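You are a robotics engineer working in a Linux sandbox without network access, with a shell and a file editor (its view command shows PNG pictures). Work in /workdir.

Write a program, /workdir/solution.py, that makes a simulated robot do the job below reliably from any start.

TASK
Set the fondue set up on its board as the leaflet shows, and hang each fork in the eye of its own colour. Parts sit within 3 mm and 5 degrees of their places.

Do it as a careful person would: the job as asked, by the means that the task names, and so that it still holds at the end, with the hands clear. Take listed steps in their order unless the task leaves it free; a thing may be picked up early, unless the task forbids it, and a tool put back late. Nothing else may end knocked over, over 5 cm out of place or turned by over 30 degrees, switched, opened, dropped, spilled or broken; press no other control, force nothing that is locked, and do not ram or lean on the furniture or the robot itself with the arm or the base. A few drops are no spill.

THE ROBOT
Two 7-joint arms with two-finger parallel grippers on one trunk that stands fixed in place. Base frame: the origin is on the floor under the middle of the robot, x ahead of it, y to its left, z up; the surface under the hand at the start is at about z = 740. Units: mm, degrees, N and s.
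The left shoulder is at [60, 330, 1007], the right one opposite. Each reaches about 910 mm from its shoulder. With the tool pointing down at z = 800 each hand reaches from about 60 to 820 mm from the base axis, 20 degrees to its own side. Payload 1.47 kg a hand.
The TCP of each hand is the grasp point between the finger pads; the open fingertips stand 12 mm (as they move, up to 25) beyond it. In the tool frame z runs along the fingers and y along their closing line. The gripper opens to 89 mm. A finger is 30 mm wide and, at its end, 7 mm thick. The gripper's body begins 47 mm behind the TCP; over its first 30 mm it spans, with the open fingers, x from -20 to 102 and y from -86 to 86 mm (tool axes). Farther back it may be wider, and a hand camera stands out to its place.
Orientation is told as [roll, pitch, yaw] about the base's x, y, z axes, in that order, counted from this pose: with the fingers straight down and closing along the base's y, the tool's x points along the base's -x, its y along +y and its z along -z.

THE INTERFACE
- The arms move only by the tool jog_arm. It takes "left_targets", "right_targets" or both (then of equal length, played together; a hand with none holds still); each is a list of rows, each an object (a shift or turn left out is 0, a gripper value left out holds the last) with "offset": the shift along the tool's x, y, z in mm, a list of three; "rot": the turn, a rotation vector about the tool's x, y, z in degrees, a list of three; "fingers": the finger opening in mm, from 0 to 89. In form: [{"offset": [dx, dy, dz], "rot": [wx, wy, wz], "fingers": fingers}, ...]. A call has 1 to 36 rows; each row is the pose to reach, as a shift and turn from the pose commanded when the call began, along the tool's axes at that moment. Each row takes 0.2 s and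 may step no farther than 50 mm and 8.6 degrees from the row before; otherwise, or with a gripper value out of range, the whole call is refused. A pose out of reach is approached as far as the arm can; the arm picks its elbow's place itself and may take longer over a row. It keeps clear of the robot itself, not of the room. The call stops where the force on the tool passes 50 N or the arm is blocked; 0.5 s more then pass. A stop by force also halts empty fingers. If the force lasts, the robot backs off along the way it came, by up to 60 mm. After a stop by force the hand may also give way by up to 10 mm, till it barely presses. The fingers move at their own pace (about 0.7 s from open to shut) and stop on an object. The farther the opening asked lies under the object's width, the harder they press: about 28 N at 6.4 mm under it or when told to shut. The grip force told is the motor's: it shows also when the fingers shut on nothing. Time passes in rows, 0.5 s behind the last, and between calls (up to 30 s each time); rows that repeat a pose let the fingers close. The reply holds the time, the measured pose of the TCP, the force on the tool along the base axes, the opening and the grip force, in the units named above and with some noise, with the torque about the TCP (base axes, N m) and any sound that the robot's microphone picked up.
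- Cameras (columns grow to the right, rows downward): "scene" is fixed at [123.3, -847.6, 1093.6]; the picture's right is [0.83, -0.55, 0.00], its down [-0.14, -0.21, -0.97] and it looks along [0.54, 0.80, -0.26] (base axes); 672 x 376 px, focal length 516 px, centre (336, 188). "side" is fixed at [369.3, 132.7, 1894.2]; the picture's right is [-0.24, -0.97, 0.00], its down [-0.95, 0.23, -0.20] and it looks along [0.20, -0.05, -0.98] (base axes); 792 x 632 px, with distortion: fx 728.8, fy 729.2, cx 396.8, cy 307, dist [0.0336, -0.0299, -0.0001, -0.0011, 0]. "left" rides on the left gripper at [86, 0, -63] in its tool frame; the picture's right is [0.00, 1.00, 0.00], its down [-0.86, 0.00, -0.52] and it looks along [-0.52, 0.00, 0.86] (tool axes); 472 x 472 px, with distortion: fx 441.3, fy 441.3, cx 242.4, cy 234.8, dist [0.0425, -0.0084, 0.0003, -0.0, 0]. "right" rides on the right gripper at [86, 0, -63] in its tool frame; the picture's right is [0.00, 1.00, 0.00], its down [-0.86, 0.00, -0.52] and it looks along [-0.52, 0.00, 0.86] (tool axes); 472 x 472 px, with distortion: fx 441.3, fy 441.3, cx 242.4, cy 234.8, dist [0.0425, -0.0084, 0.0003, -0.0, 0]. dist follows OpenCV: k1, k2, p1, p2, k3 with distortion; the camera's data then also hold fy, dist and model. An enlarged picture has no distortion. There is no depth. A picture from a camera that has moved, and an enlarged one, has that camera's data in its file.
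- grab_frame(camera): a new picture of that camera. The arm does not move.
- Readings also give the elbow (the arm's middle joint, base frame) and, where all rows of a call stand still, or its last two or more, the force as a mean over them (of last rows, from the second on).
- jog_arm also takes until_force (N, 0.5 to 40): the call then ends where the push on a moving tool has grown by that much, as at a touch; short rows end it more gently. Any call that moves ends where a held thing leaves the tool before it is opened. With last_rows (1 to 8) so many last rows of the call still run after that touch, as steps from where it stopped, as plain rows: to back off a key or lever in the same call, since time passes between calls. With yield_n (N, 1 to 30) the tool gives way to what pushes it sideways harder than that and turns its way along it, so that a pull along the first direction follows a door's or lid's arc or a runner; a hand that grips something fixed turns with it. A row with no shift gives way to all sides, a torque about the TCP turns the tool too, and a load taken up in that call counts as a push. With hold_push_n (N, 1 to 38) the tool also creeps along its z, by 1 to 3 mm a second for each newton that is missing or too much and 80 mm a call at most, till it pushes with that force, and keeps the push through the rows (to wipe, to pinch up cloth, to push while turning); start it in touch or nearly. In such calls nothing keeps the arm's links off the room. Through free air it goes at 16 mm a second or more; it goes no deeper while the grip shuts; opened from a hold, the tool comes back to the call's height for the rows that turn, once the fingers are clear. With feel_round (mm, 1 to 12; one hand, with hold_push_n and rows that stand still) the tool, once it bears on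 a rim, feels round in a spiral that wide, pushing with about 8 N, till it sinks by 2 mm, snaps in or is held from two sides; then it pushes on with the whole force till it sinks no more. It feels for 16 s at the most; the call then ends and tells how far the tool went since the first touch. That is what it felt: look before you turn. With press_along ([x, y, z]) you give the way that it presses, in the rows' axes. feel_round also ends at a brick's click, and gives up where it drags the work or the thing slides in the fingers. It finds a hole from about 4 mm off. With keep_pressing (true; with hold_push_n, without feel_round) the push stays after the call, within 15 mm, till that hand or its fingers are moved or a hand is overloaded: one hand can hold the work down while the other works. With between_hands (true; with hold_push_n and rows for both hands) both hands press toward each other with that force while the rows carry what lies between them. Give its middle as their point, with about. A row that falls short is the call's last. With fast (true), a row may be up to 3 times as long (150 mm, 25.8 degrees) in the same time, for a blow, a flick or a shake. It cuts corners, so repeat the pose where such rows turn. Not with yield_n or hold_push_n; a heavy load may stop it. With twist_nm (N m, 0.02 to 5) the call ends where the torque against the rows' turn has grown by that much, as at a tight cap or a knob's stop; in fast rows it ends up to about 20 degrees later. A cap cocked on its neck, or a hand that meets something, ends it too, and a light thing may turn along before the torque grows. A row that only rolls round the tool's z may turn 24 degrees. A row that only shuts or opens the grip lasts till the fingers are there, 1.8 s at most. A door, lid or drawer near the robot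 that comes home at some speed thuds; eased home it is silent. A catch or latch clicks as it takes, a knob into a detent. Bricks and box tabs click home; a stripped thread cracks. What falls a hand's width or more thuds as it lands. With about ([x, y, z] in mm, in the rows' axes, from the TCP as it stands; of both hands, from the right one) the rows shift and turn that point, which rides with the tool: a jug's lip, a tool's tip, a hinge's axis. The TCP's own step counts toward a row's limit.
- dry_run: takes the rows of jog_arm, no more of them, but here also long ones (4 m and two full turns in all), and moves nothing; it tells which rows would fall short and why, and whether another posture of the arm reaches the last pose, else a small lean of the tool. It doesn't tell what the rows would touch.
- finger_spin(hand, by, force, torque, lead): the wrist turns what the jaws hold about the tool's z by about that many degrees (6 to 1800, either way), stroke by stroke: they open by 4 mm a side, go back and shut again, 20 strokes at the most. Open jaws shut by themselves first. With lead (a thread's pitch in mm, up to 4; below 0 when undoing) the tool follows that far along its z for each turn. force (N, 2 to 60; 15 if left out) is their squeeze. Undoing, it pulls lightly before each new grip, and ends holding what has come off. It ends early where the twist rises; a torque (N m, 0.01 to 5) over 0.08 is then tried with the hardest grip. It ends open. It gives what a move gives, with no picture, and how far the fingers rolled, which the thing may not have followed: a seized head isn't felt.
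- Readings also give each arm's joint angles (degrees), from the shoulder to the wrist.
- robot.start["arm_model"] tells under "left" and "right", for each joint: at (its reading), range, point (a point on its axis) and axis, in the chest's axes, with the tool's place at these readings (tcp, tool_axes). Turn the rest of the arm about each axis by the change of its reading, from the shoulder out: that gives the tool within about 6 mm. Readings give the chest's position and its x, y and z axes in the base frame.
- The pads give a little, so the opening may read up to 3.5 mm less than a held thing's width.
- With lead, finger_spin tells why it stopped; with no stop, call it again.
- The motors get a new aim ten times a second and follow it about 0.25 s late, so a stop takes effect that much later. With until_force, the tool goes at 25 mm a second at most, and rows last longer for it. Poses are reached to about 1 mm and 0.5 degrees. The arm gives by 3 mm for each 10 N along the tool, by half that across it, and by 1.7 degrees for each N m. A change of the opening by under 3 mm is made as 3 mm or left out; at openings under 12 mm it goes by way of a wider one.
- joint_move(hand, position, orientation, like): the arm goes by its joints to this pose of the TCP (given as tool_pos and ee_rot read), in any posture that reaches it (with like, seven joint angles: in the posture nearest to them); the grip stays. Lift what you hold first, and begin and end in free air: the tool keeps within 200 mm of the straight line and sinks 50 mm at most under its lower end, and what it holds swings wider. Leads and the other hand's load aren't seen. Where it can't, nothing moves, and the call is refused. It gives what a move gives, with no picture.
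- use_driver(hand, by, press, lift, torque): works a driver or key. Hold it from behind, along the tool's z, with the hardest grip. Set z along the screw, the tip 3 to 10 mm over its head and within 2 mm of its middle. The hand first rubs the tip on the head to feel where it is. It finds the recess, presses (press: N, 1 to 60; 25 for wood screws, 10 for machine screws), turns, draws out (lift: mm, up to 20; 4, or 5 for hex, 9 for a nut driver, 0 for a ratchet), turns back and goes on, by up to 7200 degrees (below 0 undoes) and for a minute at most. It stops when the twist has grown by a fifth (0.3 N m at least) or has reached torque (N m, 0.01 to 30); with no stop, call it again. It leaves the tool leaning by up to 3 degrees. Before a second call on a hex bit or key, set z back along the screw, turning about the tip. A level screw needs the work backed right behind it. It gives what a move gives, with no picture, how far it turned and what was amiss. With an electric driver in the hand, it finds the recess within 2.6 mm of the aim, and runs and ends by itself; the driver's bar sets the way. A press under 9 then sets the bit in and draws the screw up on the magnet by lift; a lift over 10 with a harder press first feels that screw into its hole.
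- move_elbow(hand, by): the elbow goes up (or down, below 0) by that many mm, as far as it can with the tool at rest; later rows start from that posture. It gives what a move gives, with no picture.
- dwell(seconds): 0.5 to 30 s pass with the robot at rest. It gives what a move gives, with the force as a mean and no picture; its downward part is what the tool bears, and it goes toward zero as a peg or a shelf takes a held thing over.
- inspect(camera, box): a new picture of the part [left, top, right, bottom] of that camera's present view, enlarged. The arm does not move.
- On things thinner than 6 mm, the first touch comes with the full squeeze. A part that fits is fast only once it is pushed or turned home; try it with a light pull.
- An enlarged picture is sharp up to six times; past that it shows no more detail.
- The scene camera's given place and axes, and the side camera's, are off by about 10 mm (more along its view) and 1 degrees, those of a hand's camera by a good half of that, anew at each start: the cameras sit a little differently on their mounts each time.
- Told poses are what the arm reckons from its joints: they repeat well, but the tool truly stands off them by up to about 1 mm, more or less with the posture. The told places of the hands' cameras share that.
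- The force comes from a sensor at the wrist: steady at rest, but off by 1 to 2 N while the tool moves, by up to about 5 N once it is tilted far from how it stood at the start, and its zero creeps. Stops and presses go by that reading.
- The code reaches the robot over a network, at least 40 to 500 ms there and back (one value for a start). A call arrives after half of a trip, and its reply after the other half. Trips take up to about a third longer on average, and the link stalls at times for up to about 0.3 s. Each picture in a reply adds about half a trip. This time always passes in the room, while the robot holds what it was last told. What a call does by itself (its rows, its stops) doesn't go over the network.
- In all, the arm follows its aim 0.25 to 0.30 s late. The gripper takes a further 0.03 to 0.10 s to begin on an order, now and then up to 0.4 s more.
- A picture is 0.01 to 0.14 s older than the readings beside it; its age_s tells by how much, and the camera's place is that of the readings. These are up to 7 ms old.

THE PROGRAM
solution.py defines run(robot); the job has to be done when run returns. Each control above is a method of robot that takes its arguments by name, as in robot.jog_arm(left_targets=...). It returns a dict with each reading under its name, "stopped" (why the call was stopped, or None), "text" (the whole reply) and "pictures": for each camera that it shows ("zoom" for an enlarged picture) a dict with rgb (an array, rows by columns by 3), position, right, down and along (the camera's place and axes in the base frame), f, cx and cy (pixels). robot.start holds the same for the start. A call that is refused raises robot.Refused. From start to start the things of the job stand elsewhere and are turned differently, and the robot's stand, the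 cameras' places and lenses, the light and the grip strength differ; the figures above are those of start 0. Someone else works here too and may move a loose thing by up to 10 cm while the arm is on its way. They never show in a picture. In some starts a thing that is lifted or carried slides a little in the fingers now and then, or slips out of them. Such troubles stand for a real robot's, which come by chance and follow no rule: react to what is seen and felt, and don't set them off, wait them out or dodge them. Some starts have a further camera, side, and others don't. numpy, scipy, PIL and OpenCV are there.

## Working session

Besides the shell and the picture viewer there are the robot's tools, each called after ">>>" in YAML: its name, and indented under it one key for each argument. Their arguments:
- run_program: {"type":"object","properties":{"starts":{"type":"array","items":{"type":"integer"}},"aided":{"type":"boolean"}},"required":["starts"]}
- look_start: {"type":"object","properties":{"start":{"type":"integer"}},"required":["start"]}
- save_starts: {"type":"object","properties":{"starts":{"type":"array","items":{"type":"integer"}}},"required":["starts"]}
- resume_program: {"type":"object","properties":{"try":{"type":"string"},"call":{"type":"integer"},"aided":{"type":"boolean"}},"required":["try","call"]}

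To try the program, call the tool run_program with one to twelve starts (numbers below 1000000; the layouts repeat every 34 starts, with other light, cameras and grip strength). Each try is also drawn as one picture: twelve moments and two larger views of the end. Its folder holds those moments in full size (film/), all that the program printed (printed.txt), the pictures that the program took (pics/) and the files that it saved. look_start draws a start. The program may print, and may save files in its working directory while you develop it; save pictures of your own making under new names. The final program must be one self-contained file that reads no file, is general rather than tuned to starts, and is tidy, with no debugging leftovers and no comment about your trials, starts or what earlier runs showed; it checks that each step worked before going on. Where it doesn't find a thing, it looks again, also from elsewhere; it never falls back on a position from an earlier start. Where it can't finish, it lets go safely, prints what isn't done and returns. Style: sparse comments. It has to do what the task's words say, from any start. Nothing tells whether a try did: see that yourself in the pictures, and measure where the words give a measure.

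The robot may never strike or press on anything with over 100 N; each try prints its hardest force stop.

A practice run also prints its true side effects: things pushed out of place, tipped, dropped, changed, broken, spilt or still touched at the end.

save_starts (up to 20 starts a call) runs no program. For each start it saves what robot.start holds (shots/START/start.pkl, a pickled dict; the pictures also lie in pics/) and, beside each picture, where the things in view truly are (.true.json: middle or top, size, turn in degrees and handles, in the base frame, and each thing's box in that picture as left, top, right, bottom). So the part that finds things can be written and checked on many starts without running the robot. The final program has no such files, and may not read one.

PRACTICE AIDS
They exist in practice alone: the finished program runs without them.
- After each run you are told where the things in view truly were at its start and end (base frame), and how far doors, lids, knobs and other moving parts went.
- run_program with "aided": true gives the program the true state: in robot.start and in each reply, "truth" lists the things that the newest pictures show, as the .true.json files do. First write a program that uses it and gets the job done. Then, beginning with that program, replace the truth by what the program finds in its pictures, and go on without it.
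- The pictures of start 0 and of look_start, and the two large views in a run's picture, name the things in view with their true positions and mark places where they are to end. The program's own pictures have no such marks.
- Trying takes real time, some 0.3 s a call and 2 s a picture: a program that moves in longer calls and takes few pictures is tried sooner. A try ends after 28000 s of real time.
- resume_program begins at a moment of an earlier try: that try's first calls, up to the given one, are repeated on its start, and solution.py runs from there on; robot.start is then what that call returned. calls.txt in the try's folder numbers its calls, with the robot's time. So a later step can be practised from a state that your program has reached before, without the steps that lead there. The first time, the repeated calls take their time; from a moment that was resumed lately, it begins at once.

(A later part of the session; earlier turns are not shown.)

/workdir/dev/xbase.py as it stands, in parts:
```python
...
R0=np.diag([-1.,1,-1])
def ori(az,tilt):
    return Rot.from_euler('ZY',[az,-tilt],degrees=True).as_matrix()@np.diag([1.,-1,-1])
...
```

View /workdir/dev/m.png

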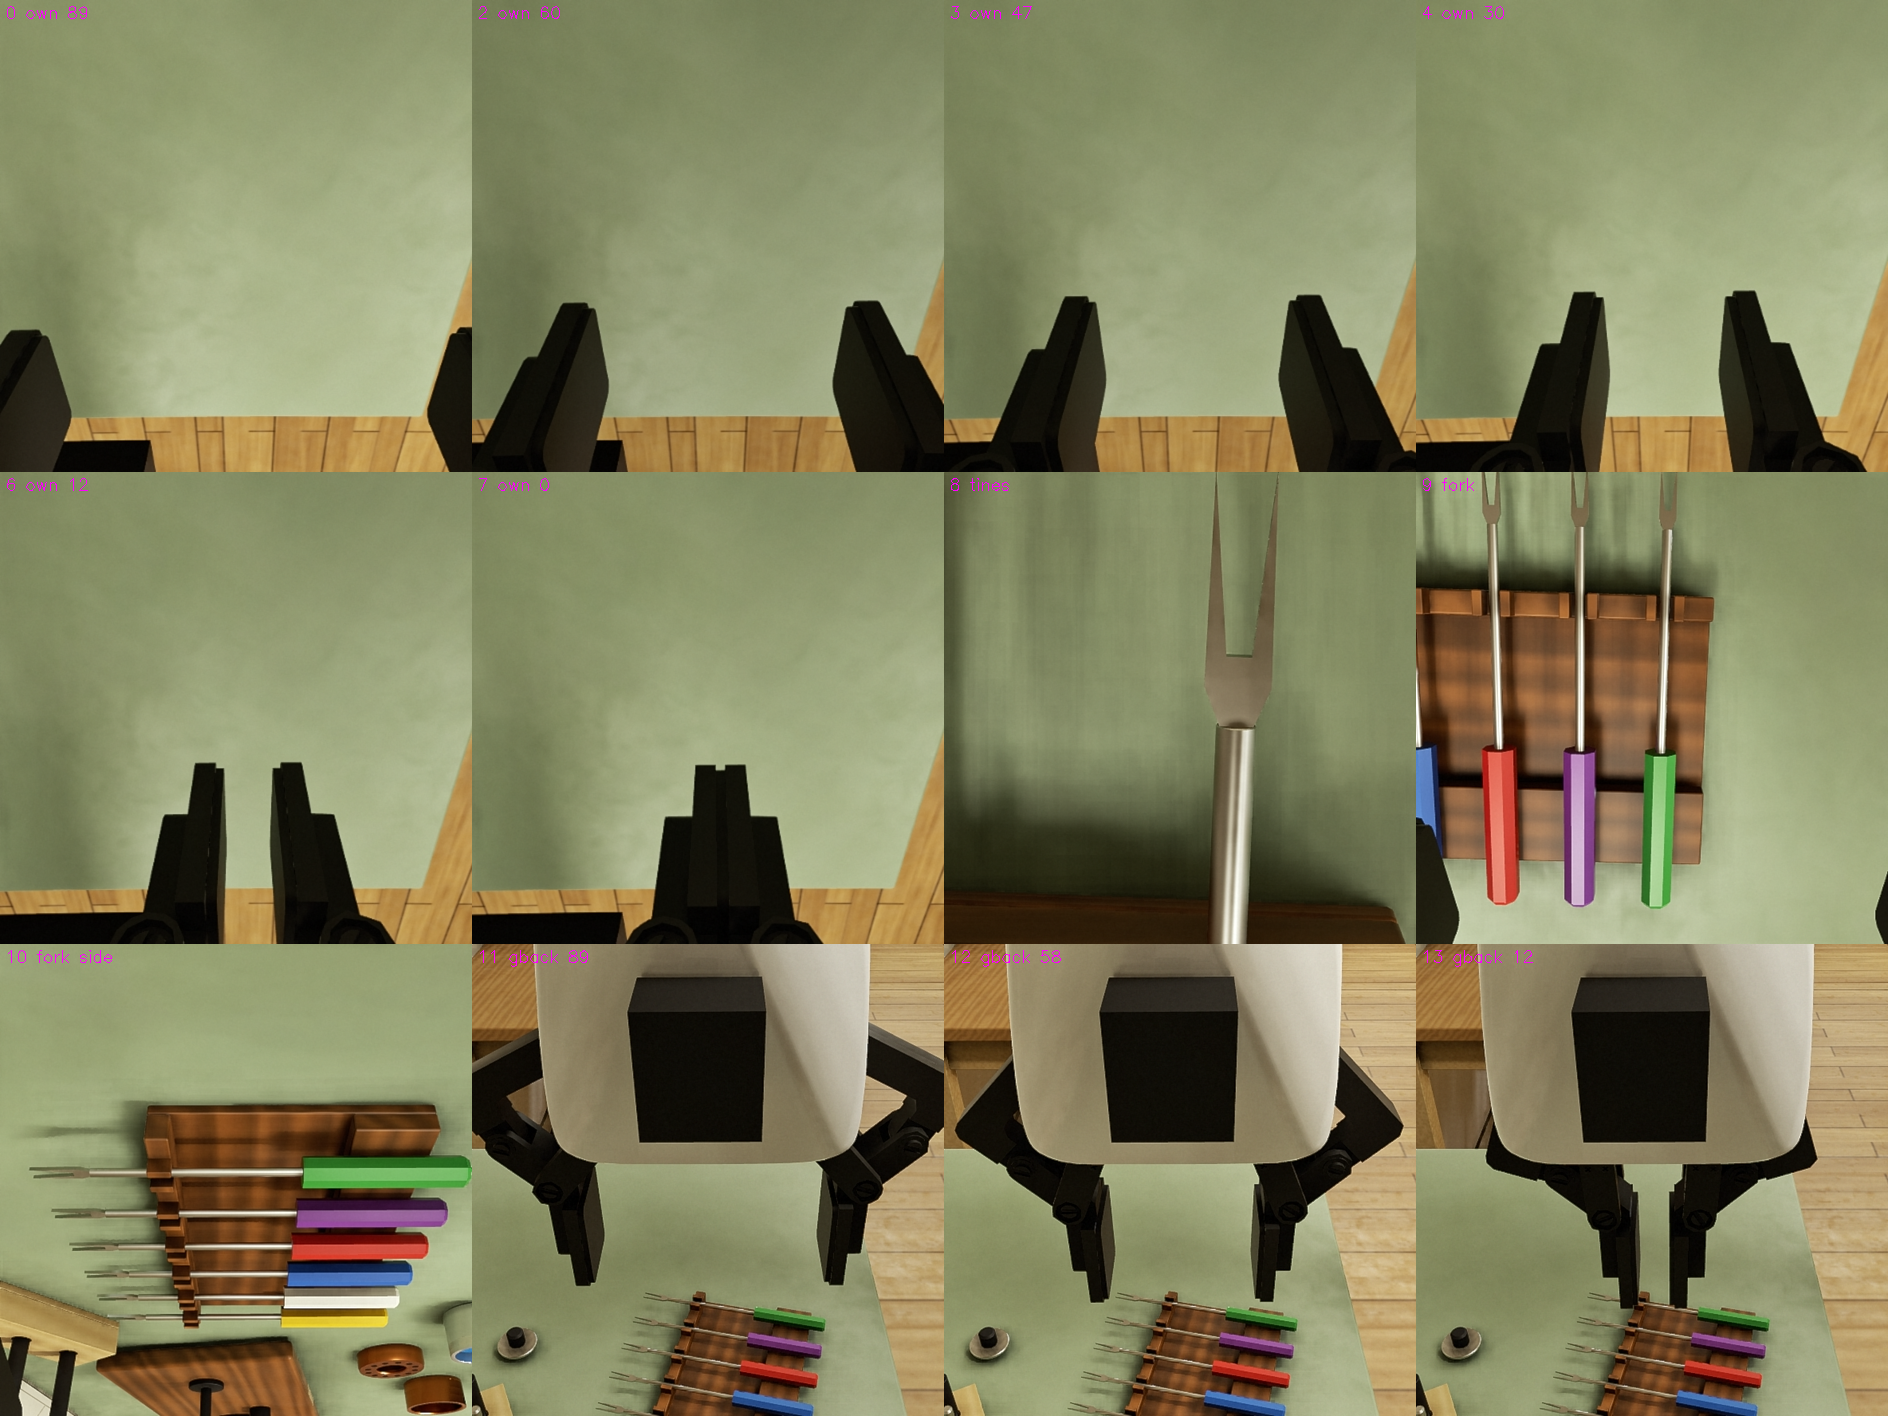

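```bash
cd /workdir; cat > dev/kin0.py <<'E'
import pickle,numpy as np,sys
sys.path.insert(0,'dev')
from xbase import *
np.set_printoptions(precision=1,suppress=True,linewidth=170)
S=pickle.load(open('shots/1/start.pkl','rb'))
def rod(a,t):
    K=np.array([[0,-a[2],a[1]],[a[2],0,-a[0]],[-a[1],a[0],0]]); return np.eye(3)+np.sin(t)*K+(1-np.cos(t))*K@K
class Kin:
    def __init__(s,m):
        s.q0=np.radians(m['at']); s.pt=np.array(m['point'])+[0,0,1007]; s.ax=np.array(m['axis']); s.ax/=np.linalg.norm(s.ax,axis=1)[:,None]
        s.tcp=np.array(m['tcp'])+[0,0,1007]; s.R=np.array(m['tool_axes']).T
    def fk(s,q):
        R=np.eye(3); t=np.zeros(3); A=[];P=[]
        for i in range(7):
            A.append(R@s.ax[i]); P.append(R@s.pt[i]+t)
            Q=rod(s.ax[i],q[i]-s.q0[i]); t=t+R@(s.pt[i]-Q@s.pt[i]); R=R@Q
        p=R@s.tcp+t; A=np.array(A);P=np.array(P)
        return p,R@s.R,np.vstack([np.cross(A,p-P).T/1000,A.T]),P
K={h:Kin(S['arm_model'][h]) for h in('left','right')}
M=pickle.load(open('runs/007_start1/moves.pkl','rb'))
def sim(h,a,b,W=np.ones(7),k=0,rest=None):
    q=np.radians(a[3]); n=int(max(np.linalg.norm(b[0]-a[0])/40,(abs(b[1]-a[1])+abs(b[2]-a[2]))/7.5))+1
    for i in list(range(1,2*n+1)):
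        f=i/n/2; p=a[0]+(b[0]-a[0])*f; R=ori(a[1]+(b[1]-a[1])*f,a[2]+(b[2]-a[2])*f)
        for it in range(2):
            pp,RR,J,_=K[h].fk(q); e=np.r_[(p-pp)/1000,Rot.from_matrix(R@RR.T).as_rotvec()]
            Ji=(J*W).T@np.linalg.inv((J*W)@J.T+1e-6*np.eye(6)); q=q+Ji@e
            if k and it==0: q=q+(np.eye(7)-Ji@J)@(k*(rest-q))
    return np.degrees(q)
if __name__=='__main__':
    for h,a,b in M:
        p=K[h].fk(np.radians(b[3]))[0]
        print(h,np.array(b[3]),sim(h,a,b)-b[3],p-b[0])
    for h in K:
        p,R,J,P=K[h].fk(np.zeros(7)); print(p,R,P,J[3:].T)
E
python3 dev/kin0.py
```

```text
right [ 25.9 -27.8 -35.2 121.9 -15.3  71.6  -3.7] [ 0.5  0.  -0.4 -0.1  0.1  0.2 -0.1] [-0.3 -0.6  0.4]
left [  0.6 -24.6  -9.6 124.8  -2.6  69.4  -7.8] [ 1.2  0.  -0.9 -0.1 -0.5  0.2  0.4] [ 0.3 -0.1  0.2]
right [ 36.5  26.9   2.7  75.6  -5.1  82.1 -42.3] [-1.3 -0.1  2.   0.2 -1.1 -0.2  0.6] [ 0.1 -0.5 -0.4]
right [ 35.1  28.7  -5.8  67.6   5.1 102.3   7.6] [ 0.5  0.1 -0.8 -0.1  0.4  0.2 -0.4] [ 0.4 -0.   0.1]
right [ 20.9  16.8  -6.7  87.4  -2.4  80.1 -43.7] [ 0.7  0.4 -0.9 -0.5  0.2  0.5  0.2] [0.  0.2 0.4]
right [  8.6   3.9 -22.5 102.5   3.7  81.9  14.9] [ 1.   0.  -1.1  0.   0.1 -0.1 -0.3] [-0.3  0.5  0. ]
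right [   5.3   12.   -19.1   94.7   27.3   79.8 -107.1] [ 1.4  0.2 -1.5 -0.1  0.2  0.2 -0. ] [-0.2 -0.3 -0.2]
right [ 16.3   2.4   4.5 112.3 -24.4  54.9  69. ] [ 0.5 -0.4 -0.7  0.7 -0.2 -0.9  0.2] [-0.1  0.8  0.6]
right [ 12.7  -2.4 -28.3 107.9   6.7  71.7 -74. ] [-5.7  0.4  5.6 -0.4  0.1  0.4 -0.2] [-0.1  0.2  0.1]
right [ -3.3  51.2 -27.9  31.2  13.3 115.7 -29.1] [ 0.6 -0.6 -1.   1.3  0.5 -0.6 -0.3] [-0.1  0.  -0.3]
right [ 53.9  12.9 -20.2  93.7 -11.2  64.2  59.6] [ 2.3  0.3 -2.5 -0.2  0.7  0.2 -0.5] [ 0.3 -0.3  0.1]
right [ 51.6  -8.7 -29.7 113.7 -20.8  66.5  66.8] [-3.2  0.3  2.9 -0.   0.8 -0.2 -0.6] [-0.1 -0.2 -0.2]
right [ 46.4  31.6 -25.   70.1   6.   90.2 -37.2] [-0.  -0.2  0.2  0.1 -0.1 -0.2  0.1] [ 0.  -0.4 -0.4]
right [ 58.6  -3.1 -18.4 104.2  -0.5  77.5 -30.8] [ 1.7  0.1 -1.8 -0.2  0.1  0.2 -0.4] [ 0.1 -0.1  0.3]
right [ 42.6 -26.9 -61.5 118.3  -8.1  68.  -63.3] [-1.6  0.9  1.   0.3  1.2 -0.4 -0.7] [ 0.4 -0.2  0.2]
right [ 45.2 -32.6 -52.4 126.5  -4.5  64.6 -63.8] [ 0.8 -0.6 -0.4  0.  -0.8 -0.   0.6] [-0.2 -0.2 -0.2]
right [ 20.8 -26.2 -31.8 122.1 -12.3  70.8  -6.5] [ 0.3  0.1 -0.1 -0.  -0.3  0.   0.3] [-0.2 -0.   0.6]
left [ 13.1 -21.8   2.7 123.3   2.2  72.2 -11.4] [ 0.2 -0.1 -0.3  0.2  0.1 -0.2 -0.2] [ 0.  -0.2  0.2]
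left [ -6.2 -39.7  11.8 138.7  -4.9  64.6  39.2] [ 0.   0.1  0.  -0.1 -0.2  0.1  0.4] [-0.1 -0.3  0. ]
left [ 16.9   4.6   5.5 101.4  11.3  60.1 -40.3] [ 0.1  0.1 -0.  -0.2 -0.2  0.2  0.1] [0.1 0.  0. ]
left [  0.4 -18.4  -8.6 129.7  -7.   72.8 -39.2] [ 0.2  0.1 -0.2 -0.1  0.1  0.2  0. ] [0.1 0.1 0.1]
left [ 23.1  26.7  11.8  72.4 -11.8  86.1 -53.7] [ 0.4  0.  -0.4 -0.  -0.1  0.1 -0.1] [0.7 0.7 0.3]
left [ 26.    3.8  10.5 103.5  -1.8  60.1   3.9] [ 0.3 -0.  -0.3  0.1  0.2 -0.1  0.2] [ 0.2 -0.2  0.8]
left [ 16.2  -3.6   2.  109.3  -7.3  59.3  26.1] [ 0.4 -0.  -0.4  0.1  0.  -0.1 -0.2] [ 0.1 -0.2  0.5]
left [  9.9  -5.3  -3.  117.1   8.2  72.   63.4] [ 0.2  0.1 -0.4 -0.1  0.2  0.  -0.1] [-0.4 -0.2  0. ]
left [ 28.1   6.7  17.1 104.2 -13.8  65.8  75. ] [ 0.5  0.1 -0.5 -0.2 -0.   0.2 -0.2] [ 0.2 -0.  -0. ]
left [ 18.8 -13.5   5.5 122.    1.3  70.9  33.6] [ 0.3  0.1 -0.2 -0.1 -0.3  0.1  0.1] [ 0.2 -0.   0.1]
left [ 11.7 -25.2 -18.1 123.8  -7.4  70.6  -3.9] [-2.3  0.1  1.6  0.3  1.2 -0.4 -0.7] [ 0.  -0.2  0.5]
[ -41.1  330.1 1889.3] [[-1. -0.  0.]
 [ 0. -1.  0.]
 [ 0.  0.  1.]] [[  60.   330.  1007. ]
 [  60.   330.  1007. ]
 [  60.   330.  1300. ]
 [ 112.5  330.  1300. ]
 [  35.   330.1 1642.5]
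 [  35.   330.1 1642.5]
 [ -41.1  330.  1739.5]] [[ 0.  0. -1.]
 [-0.  1.  0.]
 [ 0.  0. -1.]
 [ 0.  1. -0.]
 [-0. -0. -1.]
 [ 0.  1. -0.]
 [-0. -0. -1.]]
[ -41.  -330.  1889.2] [[-1. -0. -0.]
 [ 0. -1.  0.]
 [-0.  0.  1.]] [[  60.  -330.  1007. ]
 [  60.  -330.  1007. ]
 [  60.  -330.  1300. ]
 [ 112.5 -330.  1300. ]
 [  34.9 -330.  1642.5]
 [  34.9 -330.  1642.5]
 [ -41.  -330.  1739.4]] [[ 0.  0.  1.]
 [ 0.  1.  0.]
 [-0.  0.  1.]
 [ 0.  1. -0.]
 [-0.  0.  1.]
 [ 0.  1. -0.]
 [-0.  0.  1.]]
```

```bash
cd /workdir; cat > dev/v0.py <<'E'
import numpy as np, cv2, pickle
from scipy.spatial.transform import Rotation as Rot
from scipy.optimize import least_squares
np.set_printoptions(precision=2,suppress=True,linewidth=170)
CAM=np.array([[0,1,0],[-.8562,0,-.5167],[-.5167,0,.8562]]); CAMP=np.array([86,0,-63.])
class View:
    def __init__(s,l,usetcp=False):
        p=l['pic']; s.p=p; s.hand=l['hand']; s.tag=l['tag']
        U,_,V=np.linalg.svd(np.array([p['right'],p['down'],p['along']])); s.R0=U@V; s.c0=np.array(p['position'])
        s.tcp=np.array(l['read'][s.hand+'_tool_pos']); s.Rt=s.R0.T@CAM
        if usetcp: s.c0=s.tcp+s.Rt@CAMP
        s.lab=cv2.GaussianBlur(cv2.cvtColor(p['rgb'].astype(np.float32)/255,cv2.COLOR_RGB2Lab),(0,0),0.8)
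        s.set(np.zeros(7))
    def set(s,m):
        s.R=Rot.from_rotvec(np.radians(m[3:6])).as_matrix()@s.R0; s.c=s.c0+s.R0.T@m[:3]; s.fs=1+(m[6]/100 if len(m)>6 else 0)
    def proj(s,P):
        q=(P-s.c)@s.R.T; x=q[...,:2]/q[...,2:]
        if 'dist' in s.p:
            r2=(x**2).sum(-1,keepdims=True); d=s.p['dist']; x=x*(1+d[0]*r2+d[1]*r2*r2)
        return x*s.p['f']*s.fs+[s.p['cx']-OFF,s.p['cy']-OFF]
    def back(s,uv,z):
        x=(np.array(uv,float)-[s.p['cx']-OFF,s.p['cy']-OFF])/s.p['f']; d=np.concatenate([x,np.ones(x.shape[:-1]+(1,))],-1)@s.R
        return s.c+d*((z-s.c[2])/d[...,2:])
    def search(s,P,T,w):
        uv=s.proj(P); t=s.proj(P+T*.1)-uv; t/=np.linalg.norm(t,axis=1)[:,None]+1e-9; n=np.c_[t[:,1],-t[:,0]]
        k=np.arange(-w-1,w+1.01,.5); g=(uv[:,None]+n[:,None]*k[:,None]).astype(np.float32)
        pr=cv2.remap(s.lab,g[...,0],g[...,1],cv2.INTER_CUBIC,borderMode=cv2.BORDER_REPLICATE)
        d=np.linalg.norm(pr[:,2:]-pr[:,:-2],axis=2); k=k[1:-1]
        pk=(d[:,1:-1]>=d[:,2:])&(d[:,1:-1]>d[:,:-2]); sc=d[:,1:-1]*pk*np.exp(-.5*(k[1:-1]/(w*.6))**2)
        i=sc.argmax(1)+1; r=np.arange(len(P)); a,b,c=d[r,i-1],d[r,i],d[r,i+1]
        o=k[i]+.25*(a-c)/np.minimum(a-2*b+c,-1e-6)
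        ok=(sc.max(1)>0)&(b>1.5)&(uv.min(1)>3)&(uv.max(1)<468)
        return uv+n*o[:,None],n,ok*np.minimum(b/8,1)
OFF=0.5
def circ(x,y,r,z,n=40):
    a=np.arange(n)*2*np.pi/n; return np.c_[x+r*np.cos(a),y+r*np.sin(a),z+0*a],np.c_[-np.sin(a),np.cos(a),0*a]
def line(a,b,n=20):
    a,b=np.array(a,float),np.array(b,float); return a+(b-a)*((np.arange(n)+.5)/n)[:,None],np.tile((b-a)/np.linalg.norm(b-a),(n,1))
def place(P,x,y,yaw,z=740):
    return P@Rot.from_euler('z',yaw,degrees=True).as_matrix().T+[x,y,z]
def hidden(P,c,tubes):
    h=np.zeros(len(P),bool); d=c-P
    for x,y,ri,ro,z0,z1 in tubes:
        t0=np.clip((z0+.3-P[:,2])/d[:,2],0,1); t1=np.clip((z1-.3-P[:,2])/d[:,2],0,1); q=P[:,:2]-[x,y]; e=d[:,:2]
        tm=np.clip(-(q*e).sum(1)/((e*e).sum(1)+1e-9),t0,t1); f=lambda t:np.linalg.norm(q+e*t[:,None],axis=1)
        h|=(t1>t0)&(f(tm)<ro-.05)&(np.maximum(f(t0),f(t1))>ri+.05)
    return h
def draw(v,P,sc=1,col=(255,0,255),im=None):
    if im is None: im=cv2.resize(v.p['rgb'][...,::-1],None,fx=sc,fy=sc,interpolation=cv2.INTER_CUBIC)
    for u in (v.proj(P)+.5)*sc-.5:
        if np.abs(u).max()<5000: cv2.circle(im,(int(u[0]*16),int(u[1]*16)),12,col,-1,cv2.LINE_AA,4)
    return im
def mont(ims,nc,fn='/workdir/dev/m.png'):
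    h=max(i.shape[0] for i in ims);w=max(i.shape[1] for i in ims)
    ims=[np.pad(i,((0,h-i.shape[0]),(0,w-i.shape[1]),(0,0))) for i in ims]
    while len(ims)%nc: ims.append(ims[0]*0)
    cv2.imwrite(fn,np.vstack([np.hstack(ims[i:i+nc]) for i in range(0,len(ims),nc)]))
E
cat > dev/g0.py <<'E'
import sys; sys.path.insert(0,'dev')
from v0 import *
L=pickle.load(open('runs/005_start1/log.pkl','rb'))
def loc(P): return place(P-[547,43,740],0,0,92,0)
def tri(obs):
    A=np.zeros((3,3));b=np.zeros(3)
    for v,uv in obs:
        d=v.back(uv,0)-v.c; d/=np.linalg.norm(d); M=np.eye(3)-np.outer(d,d); A+=M; b+=M@v.c
    return np.linalg.solve(A,b)
a,b=View(L[10]),View(L[11])
for u,w in (((1147-944,1010-944),(1828-1416,1170-944)),((1360-944,1197-944),(1668-1416,1328-944)),((1090-944,1288-944),(1522-1416,1164-944)),((1199-944,1166-944),(1673-1416,1206-944))):
    print(loc(tri([(a,u),(b,w)])))
a,b=View(L[12]),View(L[13])
for u,w in (((264,100),(653-472,350)),((400,152),(631-472,291)),((422,296),(710-472,246)),((309,388),(810-472,273)),((173,336),(815-472,334)),((151,192),(740-472,369))):
    print(loc(tri([(a,u),(b,w)])))
E
python3 dev/g0.py
```

```text
[-64.78  60.99  39.84]
[ -9.81 -30.82  39.29]
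[-117.51  -31.85   40.2 ]
[-63.84  -0.59  26.96]
[ 82.63  33.01 141.07]
[119.37  33.46 141.08]
[138.45   2.03 140.64]
[120.71 -30.22 140.83]
[ 83.72 -30.75 140.03]
[ 64.85   0.78 140.94]
```

```bash
cd /workdir; cat > dev/g1.py <<'E'
import sys; sys.path.insert(0,'dev')
from v0 import *
import v0
L=pickle.load(open('runs/006_start1/log.pkl','rb'))[:18]
usetcp=int(sys.argv[1]); V=[View(l,usetcp) for l in L]
G=dict(sx=-65,sy=0,sR=62,so=11,si=7,sz=40,ro=34,ri=30,rz=27,tx=100,ty=0,tR=37,eo=12,ei=5.3,ez=145,bz=20,bl=154,bw=84,x=547,y=43,yaw=-92)
N=list(G)
def model(g):
    g=dict(zip(N,g)); E=[];tb=[]
    for a in np.radians([90,210,330]):
        x,y=g['sx']+g['sR']*np.cos(a),g['sy']+g['sR']*np.sin(a); E+=[circ(x,y,g['so'],g['sz'],24),circ(x,y,g['si'],g['sz'],16)]; tb.append((x,y,0,g['so'],20,g['sz']))
    E+=[circ(g['sx'],g['sy'],g['ro'],g['rz']),circ(g['sx'],g['sy'],g['ri'],g['rz'])]
    for a in np.radians(np.arange(6)*60):
        x,y=g['tx']+g['tR']*np.cos(a),g['ty']+g['tR']*np.sin(a); E+=[circ(x,y,g['eo'],g['ez'],24),circ(x,y,g['ei'],g['ez'],12)]; tb.append((x,y,0,g['eo'],130,g['ez']))
    P=np.vstack([e[0] for e in E]);T=np.vstack([e[1] for e in E])
    tb=[(*place(np.array([t[0],t[1],0]),g['x'],g['y'],g['yaw'])[:2],t[2],t[3],t[4]+740,t[5]+740) for t in tb]
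    return place(P,g['x'],g['y'],g['yaw']),place(T,0,0,g['yaw'],0),tb
x0=np.r_[list(G.values()),np.zeros(14)]; n=len(N)
def setv(x):
    for v in V: v.set(x[n:n+7] if v.hand=='left' else x[n+7:])
x=x0.copy()
if len(sys.argv)>2: x=np.load('dev/g1.npy')
for w,free in (((16,0),(12,0),(12,0),(8,0),(6,1)) if len(sys.argv)<3 else ())+((6,1),(4,1),(3,1),(2,1)):
    setv(x); P,T,tb=model(x[:n]); O=[]
    for v in V:
        uv,nn,wt=v.search(P,T,w); wt*=~hidden(P,v.c,tb); O.append((uv,nn,wt))
    sig=np.r_[np.full(n,10 if free else .01),[10,10,10,2,2,2,1 if free else .01]*2]; sig[N.index('sy')]=sig[N.index('sx')]=.01; sig[n-3:n]=5
    def res(x):
        setv(x); P=model(x[:n])[0]
        return np.concatenate([(((v.proj(P)-uv)*nn).sum(1)*wt)[wt>0] for v,(uv,nn,wt) in zip(V,O)]+[(x-x0)/sig])
    r=least_squares(res,x,loss='cauchy',f_scale=w/4,max_nfev=12); x=r.x
    print(w,np.median(abs(r.fun)))
print({k:round(float(v),2) for k,v in zip(N,x)}); print(x[n:n+7],x[n+7:]); np.save('dev/g1.npy',x)
setv(x);P,T,tb=model(x[:n])
mont([draw(v,P[~hidden(P,v.c,tb)]) for v in V[::2][:8]],4)
for v in V:
    v2=v; c=v.c.copy(); uv,nn,wt=v.search(P,T,3); wt*=~hidden(P,v.c,tb)
    def r2(d):
        return (((v.proj(P+[d[0],d[1],0])-uv)*nn).sum(1)*wt)
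    print(v.hand,least_squares(r2,[0,0],loss='cauchy',f_scale=.5).x,end='; ')
E
python3 dev/g1.py 0; echo; python3 dev/g1.py 1 c
```

```text
16 1.9047374922680111
12 1.0859088983948966
12 1.0425961372069223
8 0.8656626314367264
/workdir/dev/g1.py:30: RuntimeWarning: divide by zero encountered in divide
  return np.concatenate([(((v.proj(P)-uv)*nn).sum(1)*wt)[wt>0] for v,(uv,nn,wt) in zip(V,O)]+[(x-x0)/sig])
scipy/optimize/_numdiff.py:686: RuntimeWarning: invalid value encountered in subtract
  df = [f_eval - f0 for f_eval in f_evals]
Traceback (most recent call last):
  File "/workdir/dev/g1.py", line 31, in <module>
    r=least_squares(res,x,loss='cauchy',f_scale=w/4,max_nfev=12); x=r.x
ValueError: Residuals are not finite in the initial point.
Traceback (most recent call last):
  File "/workdir/dev/g1.py", line 22, in <module>
    if len(sys.argv)>2: x=np.load('dev/g1.npy')
                          ~~~~~~~^^^^^^^^^^^^^^
FileNotFoundError: [Errno 2] No such file or directory: 'dev/g1.npy'
```

View /workdir/dev/m.png

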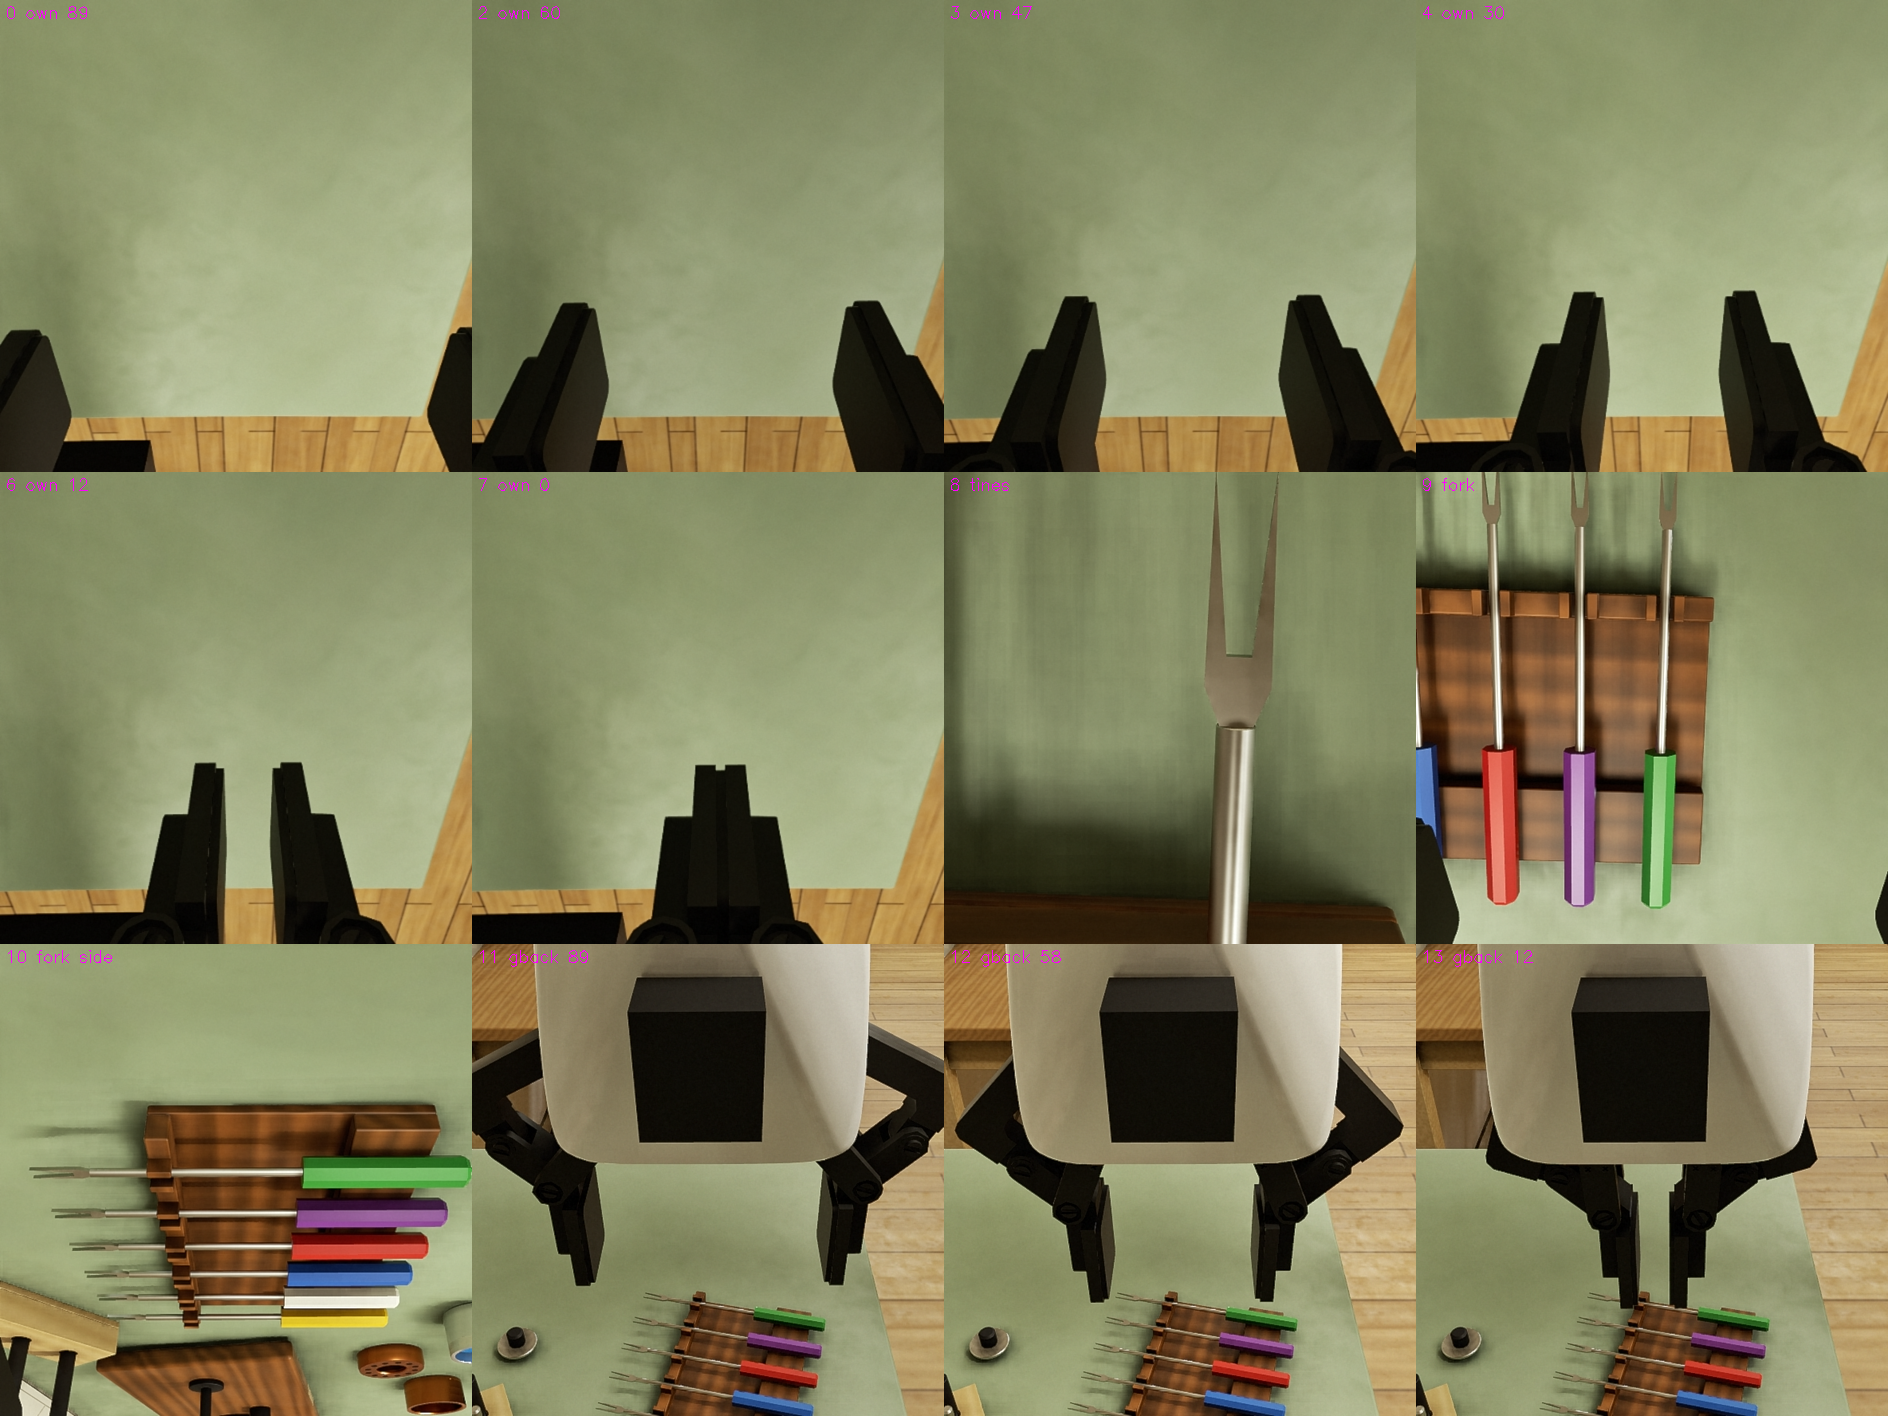

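```bash
cd /workdir; sed -i 's/np.full(n,10 if free/np.full(n,10. if free/' dev/g1.py; python3 dev/g1.py 0; echo; python3 dev/g1.py 1 c
```

```text
16 1.9047374922680111
12 1.0859088983948966
12 1.0425961372069223
8 0.8656626314367264
6 0.696782121270814
6 0.6793995809966882
4 0.6195251990608371
3 0.5724139227674427
2 0.5119127061675608
{'sx': -65.01, 'sy': -0.0, 'sR': 62.09, 'so': 9.15, 'si': 9.14, 'sz': 37.32, 'ro': 31.98, 'ri': 31.97, 'rz': 26.32, 'tx': 99.22, 'ty': 0.91, 'tR': 36.06, 'eo': 11.11, 'ei': 4.18, 'ez': 144.48, 'bz': 20.0, 'bl': 154.0, 'bw': 84.0, 'x': 546.0, 'y': 40.98, 'yaw': -91.59}
[ 4.68  0.55  1.68 -0.14  0.41 -0.22  0.42] [-0.99  2.63  1.84  0.03  0.11 -0.37 -0.21]
left [-0.13 -0.21]; left [-0.16 -0.15]; left [-0.22 -0.07]; left [-0.03  0.19]; left [ 0.36 -0.21]; left [ 0.1  -0.01]; left [-0.13  0.13]; left [-0.24 -0.16]; left [ 0.3 -0.2]; right [-0.08 -0.03]; right [-0.12  0.21]; right [-0.7 -0. ]; right [ 0.14 -0.07]; right [0.   0.05]; right [-0.01  0.06]; right [0.33 0.11]; right [-0.02 -0.06]; right [-0.42 -0.22]; 
6 0.665561380552961
4 0.6005851103440731
3 0.5483692798058138
2 0.48469120417153
{'sx': -65.0, 'sy': -0.0, 'sR': 62.02, 'so': 8.92, 'si': 8.92, 'sz': 37.24, 'ro': 31.89, 'ri': 31.89, 'rz': 26.19, 'tx': 99.03, 'ty': 1.58, 'tR': 36.08, 'eo': 11.12, 'ei': 4.18, 'ez': 144.76, 'bz': 20.0, 'bl': 154.0, 'bw': 84.0, 'x': 545.57, 'y': 41.42, 'yaw': -91.51}
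[ 4.79  0.76  1.05 -0.19  0.41 -0.2   0.49] [-1.02  2.16  0.9   0.1   0.14 -0.28  0.4 ]
left [ 0.01 -0.03]; left [ 0.17 -0.15]; left [-0.13 -0.22]; left [0.11 0.12]; left [ 0.24 -0.07]; left [ 0.06 -0.05]; left [0.01 0.35]; left [-0.02 -0.2 ]; left [0.49 0.17]; right [-0.16 -0.02]; right [-0.07  0.22]; right [-0.46 -0.08]; right [-0.06 -0.02]; right [-0.04 -0.01]; right [-0.1  0. ]; right [0.08 0.13]; right [-0.09 -0.14]; right [-0.12  0.05]; 
```

```bash
cd /workdir; python3 - <<'E'
s=open('dev/v0.py').read()
s=s.replace("def search(s,P,T,w):","def search(s,P,T,w,pol=None):")
s=s.replace("d=np.linalg.norm(pr[:,2:]-pr[:,:-2],axis=2); k=k[1:-1]","d=np.linalg.norm(pr[:,2:]-pr[:,:-2],axis=2); k=k[1:-1]\n        if pol is not None: d=d*(pol[:,None]*(pr[:,2:,0]-pr[:,:-2,0])>=0)")
s=s.replace("n=np.c_[t[:,1],-t[:,0]]","n=np.c_[-t[:,1],t[:,0]]")
open('dev/v0.py','w').write(s)
s=open('dev/g1.py').read()
s=s.replace("G=dict(sx=-65,sy=0,sR=62,so=11,si=7,sz=40,ro=34,ri=30,rz=27,tx=100,ty=0,tR=37,eo=12,ei=5.3,ez=145,bz=20,bl=154,bw=84,x=547,y=43,yaw=-92)","G=dict(sx=-65,sy=0,sR=62,so=11,si=6.8,sz=37,ro=34,ri=30,rz=26,tx=100,ty=0,tR=36,eo=11,ei=4.2,ez=145,x=546,y=42,yaw=-91.6)")
s=s.replace("x0=np.r_[list(G.values()),np.zeros(14)]","POL=np.r_[np.tile(np.r_[np.ones(24),np.zeros(16)],3),np.ones(40),-np.ones(40),np.zeros(216)]\nx0=np.r_[list(G.values()),np.zeros(14)]")
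s=s.replace("x=x0.copy()","x=x0.copy(); x[n:]=[4.7,.6,1.5,-.15,.41,-.2,0,-1,2.4,1.4,.05,.12,-.3,0]").replace("v.search(P,T,w)","v.search(P,T,w,POL)").replace("v.search(P,T,3)","v.search(P,T,3,POL)")
s=s.replace("((16,0),(12,0),(12,0),(8,0),(6,1))","((4,0),)").replace("((6,1),(4,1),(3,1),(2,1))","((4,1),(3,1),(2,1),(2,1))").replace("sig[N.index('sy')]=","sig[N.index('ty')]=sig[N.index('sy')]=")
open('dev/g1.py','w').write(s)
E
python3 dev/g1.py 0; echo; python3 dev/g1.py 1 c
```

```text
4 0.70493811184018
4 0.6139663569403958
3 0.5420725740385395
2 0.48449320837327187
2 0.47381017718634405
{'sx': 10.25, 'sy': 0.0, 'sR': 62.12, 'so': 9.23, 'si': 9.2, 'sz': 37.62, 'ro': 32.96, 'ri': 31.29, 'rz': 25.27, 'tx': 174.35, 'ty': 0.8, 'tR': 36.07, 'eo': 11.12, 'ei': 4.17, 'ez': 144.53, 'x': 548.19, 'y': 116.1, 'yaw': -91.59}
[ 4.77  0.52  1.79 -0.12  0.44 -0.22  0.32] [-0.99  2.61  1.69  0.04  0.12 -0.37 -0.18]
left [ 0.13 -0.25]; left [-0.18 -0.17]; left [-0.22  0.14]; left [-0.08  0.17]; left [ 0.37 -0.16]; left [ 0.09 -0.02]; left [-0.12  0.13]; left [-0.28 -0.17]; left [ 0.29 -0.14]; right [-0.05 -0.1 ]; right [-0.15  0.15]; right [-0.67  0.02]; right [ 0.15 -0.1 ]; right [-0.02  0.04]; right [-0.02  0.06]; right [0.31 0.1 ]; right [-0.   -0.05]; right [-0.46 -0.25]; 
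4 0.5659702081603263
3 0.5178856402939418
2 0.4594685496033692
2 0.45111702404943144
{'sx': -65.0, 'sy': 0.0, 'sR': 62.06, 'so': 9.13, 'si': 9.16, 'sz': 37.92, 'ro': 32.78, 'ri': 31.26, 'rz': 25.67, 'tx': 98.85, 'ty': 1.06, 'tR': 36.06, 'eo': 11.11, 'ei': 4.18, 'ez': 144.75, 'x': 546.06, 'y': 41.24, 'yaw': -91.5}
[ 4.72  0.63  1.27 -0.15  0.38 -0.16  0.43] [-0.96  2.05  1.18  0.13  0.16 -0.27  0.31]
left [ 0.05 -0.05]; left [-0.01 -0.25]; left [-0.55 -0.05]; left [0.19 0.09]; left [ 0.28 -0.1 ]; left [ 0.07 -0.05]; left [0.01 0.38]; left [-0.04 -0.26]; left [0.45 0.18]; right [-0.08 -0.13]; right [-0.22  0.19]; right [-0.8   0.05]; right [ 0.1  -0.05]; right [-0.04  0.03]; right [-0.08  0.01]; right [0.07 0.13]; right [-0.09 -0.12]; right [-0.13  0.05]; 
```

```bash
cd /workdir; cat >> dev/g1.py <<'E'
ims=[]
for v in (V[0],V[5],V[7]):
    im=draw(v,P[~hidden(P,v.c,tb)],2); ims.append(im[150:800,150:800])
mont(ims,3)
E
python3 dev/g1.py 1 c >/dev/null
```

```text
(no output)
```

View /workdir/dev/m.png

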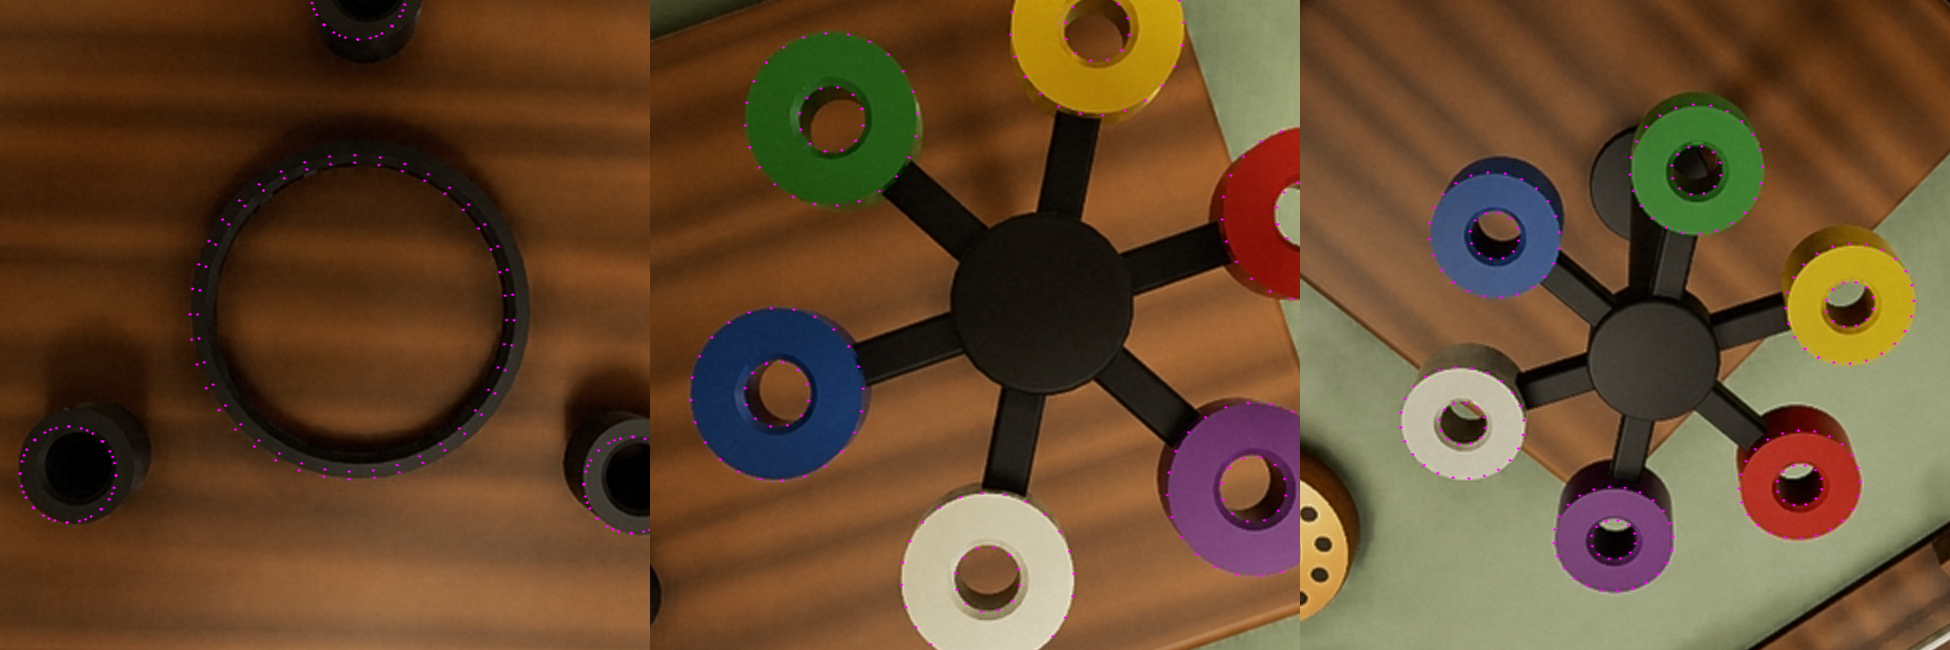

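```bash
cd /workdir; sed -i 's/G=dict(sx=-65,/G=dict(sx=-62,/; s/x=546,y=42,yaw=-91.6/x=547.2,y=42.6,yaw=-91.8/; s/sig\[N.index(.ty.)\]=sig\[N.index(.sy.)\]=sig\[N.index(.sx.)\]=.01/sig[N.index("ty")]=sig[N.index("sy")]=sig[N.index("tx")]=.01/' dev/g1.py
python3 - <<'E'
s=open('/workdir/dev/g1.py').read()
s=s.replace("return np.concatenate([(((v.proj(P)-uv)*nn).sum(1)*wt)[wt>0] for v,(uv,nn,wt) in zip(V,O)]+[(x-x0)/sig])","e=np.concatenate([(((v.proj(P)-uv)*nn).sum(1)*wt)[wt>0] for v,(uv,nn,wt) in zip(V,O)]); c=w/4; e=np.sign(e)*c*np.sqrt(np.log1p((e/c)**2))\n        return np.r_[e,(x-x0)/sig]").replace("loss='cauchy',f_scale=w/4,","")
open('/workdir/dev/g1.py','w').write(s)
E
python3 dev/g1.py 0; echo; python3 dev/g1.py 1 c
```

```text
4 0.5033492066174622
4 0.45360568711508137
3 0.40480100798990437
2 0.3404360404656026
2 0.33480012498373807
{'sx': -62.07, 'sy': -0.0, 'sR': 62.1, 'so': 11.04, 'si': 7.42, 'sz': 37.55, 'ro': 34.75, 'ri': 29.12, 'rz': 23.61, 'tx': 100.0, 'ty': 0.0, 'tR': 36.03, 'eo': 11.1, 'ei': 4.17, 'ez': 144.5, 'x': 546.91, 'y': 41.75, 'yaw': -91.58}
[ 4.82  0.51  2.28 -0.13  0.46 -0.23  0.15] [-1.04  2.63  1.91  0.03  0.09 -0.38 -0.16]
left [-0.08 -0.1 ]; left [-0.03 -0.1 ]; left [-0.25 -0.03]; left [-0.23  0.2 ]; left [ 0.38 -0.18]; left [ 0.1  -0.03]; left [-0.13  0.12]; left [-0.25 -0.13]; left [ 0.34 -0.18]; right [-0.06  0.01]; right [0.17 0.13]; right [0.29 0.15]; right [0.19 0.03]; right [-0.05 -0.02]; right [-0.02  0.06]; right [0.33 0.11]; right [-0.01 -0.06]; right [-0.43 -0.24]; 
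4 0.4284944366393839
3 0.3852860398498824
2 0.3296370761396958
2 0.3289954287386002
{'sx': -61.95, 'sy': -0.0, 'sR': 62.05, 'so': 10.98, 'si': 7.44, 'sz': 37.98, 'ro': 34.71, 'ri': 28.98, 'rz': 22.96, 'tx': 100.0, 'ty': 0.0, 'tR': 36.03, 'eo': 11.1, 'ei': 4.18, 'ez': 144.73, 'x': 547.22, 'y': 42.39, 'yaw': -91.55}
[ 4.82  0.61  1.8  -0.13  0.43 -0.2   0.2 ] [-1.08  2.2   1.62  0.09  0.13 -0.33  0.2 ]
left [0.41 0.15]; left [ 0.27 -0.09]; left [ 0.2  -0.07]; left [-0.12  0.11]; left [ 0.16 -0.04]; left [ 0.04 -0.05]; left [0.04 0.41]; left [-0.11 -0.26]; left [0.46 0.22]; right [-0.14 -0.02]; right [-0.03  0.09]; right [-0.15  0.09]; right [-0.17 -0.11]; right [-0.1  -0.04]; right [-0.09  0.01]; right [0.06 0.11]; right [-0.04 -0.17]; right [-0.13  0.07]; 
```

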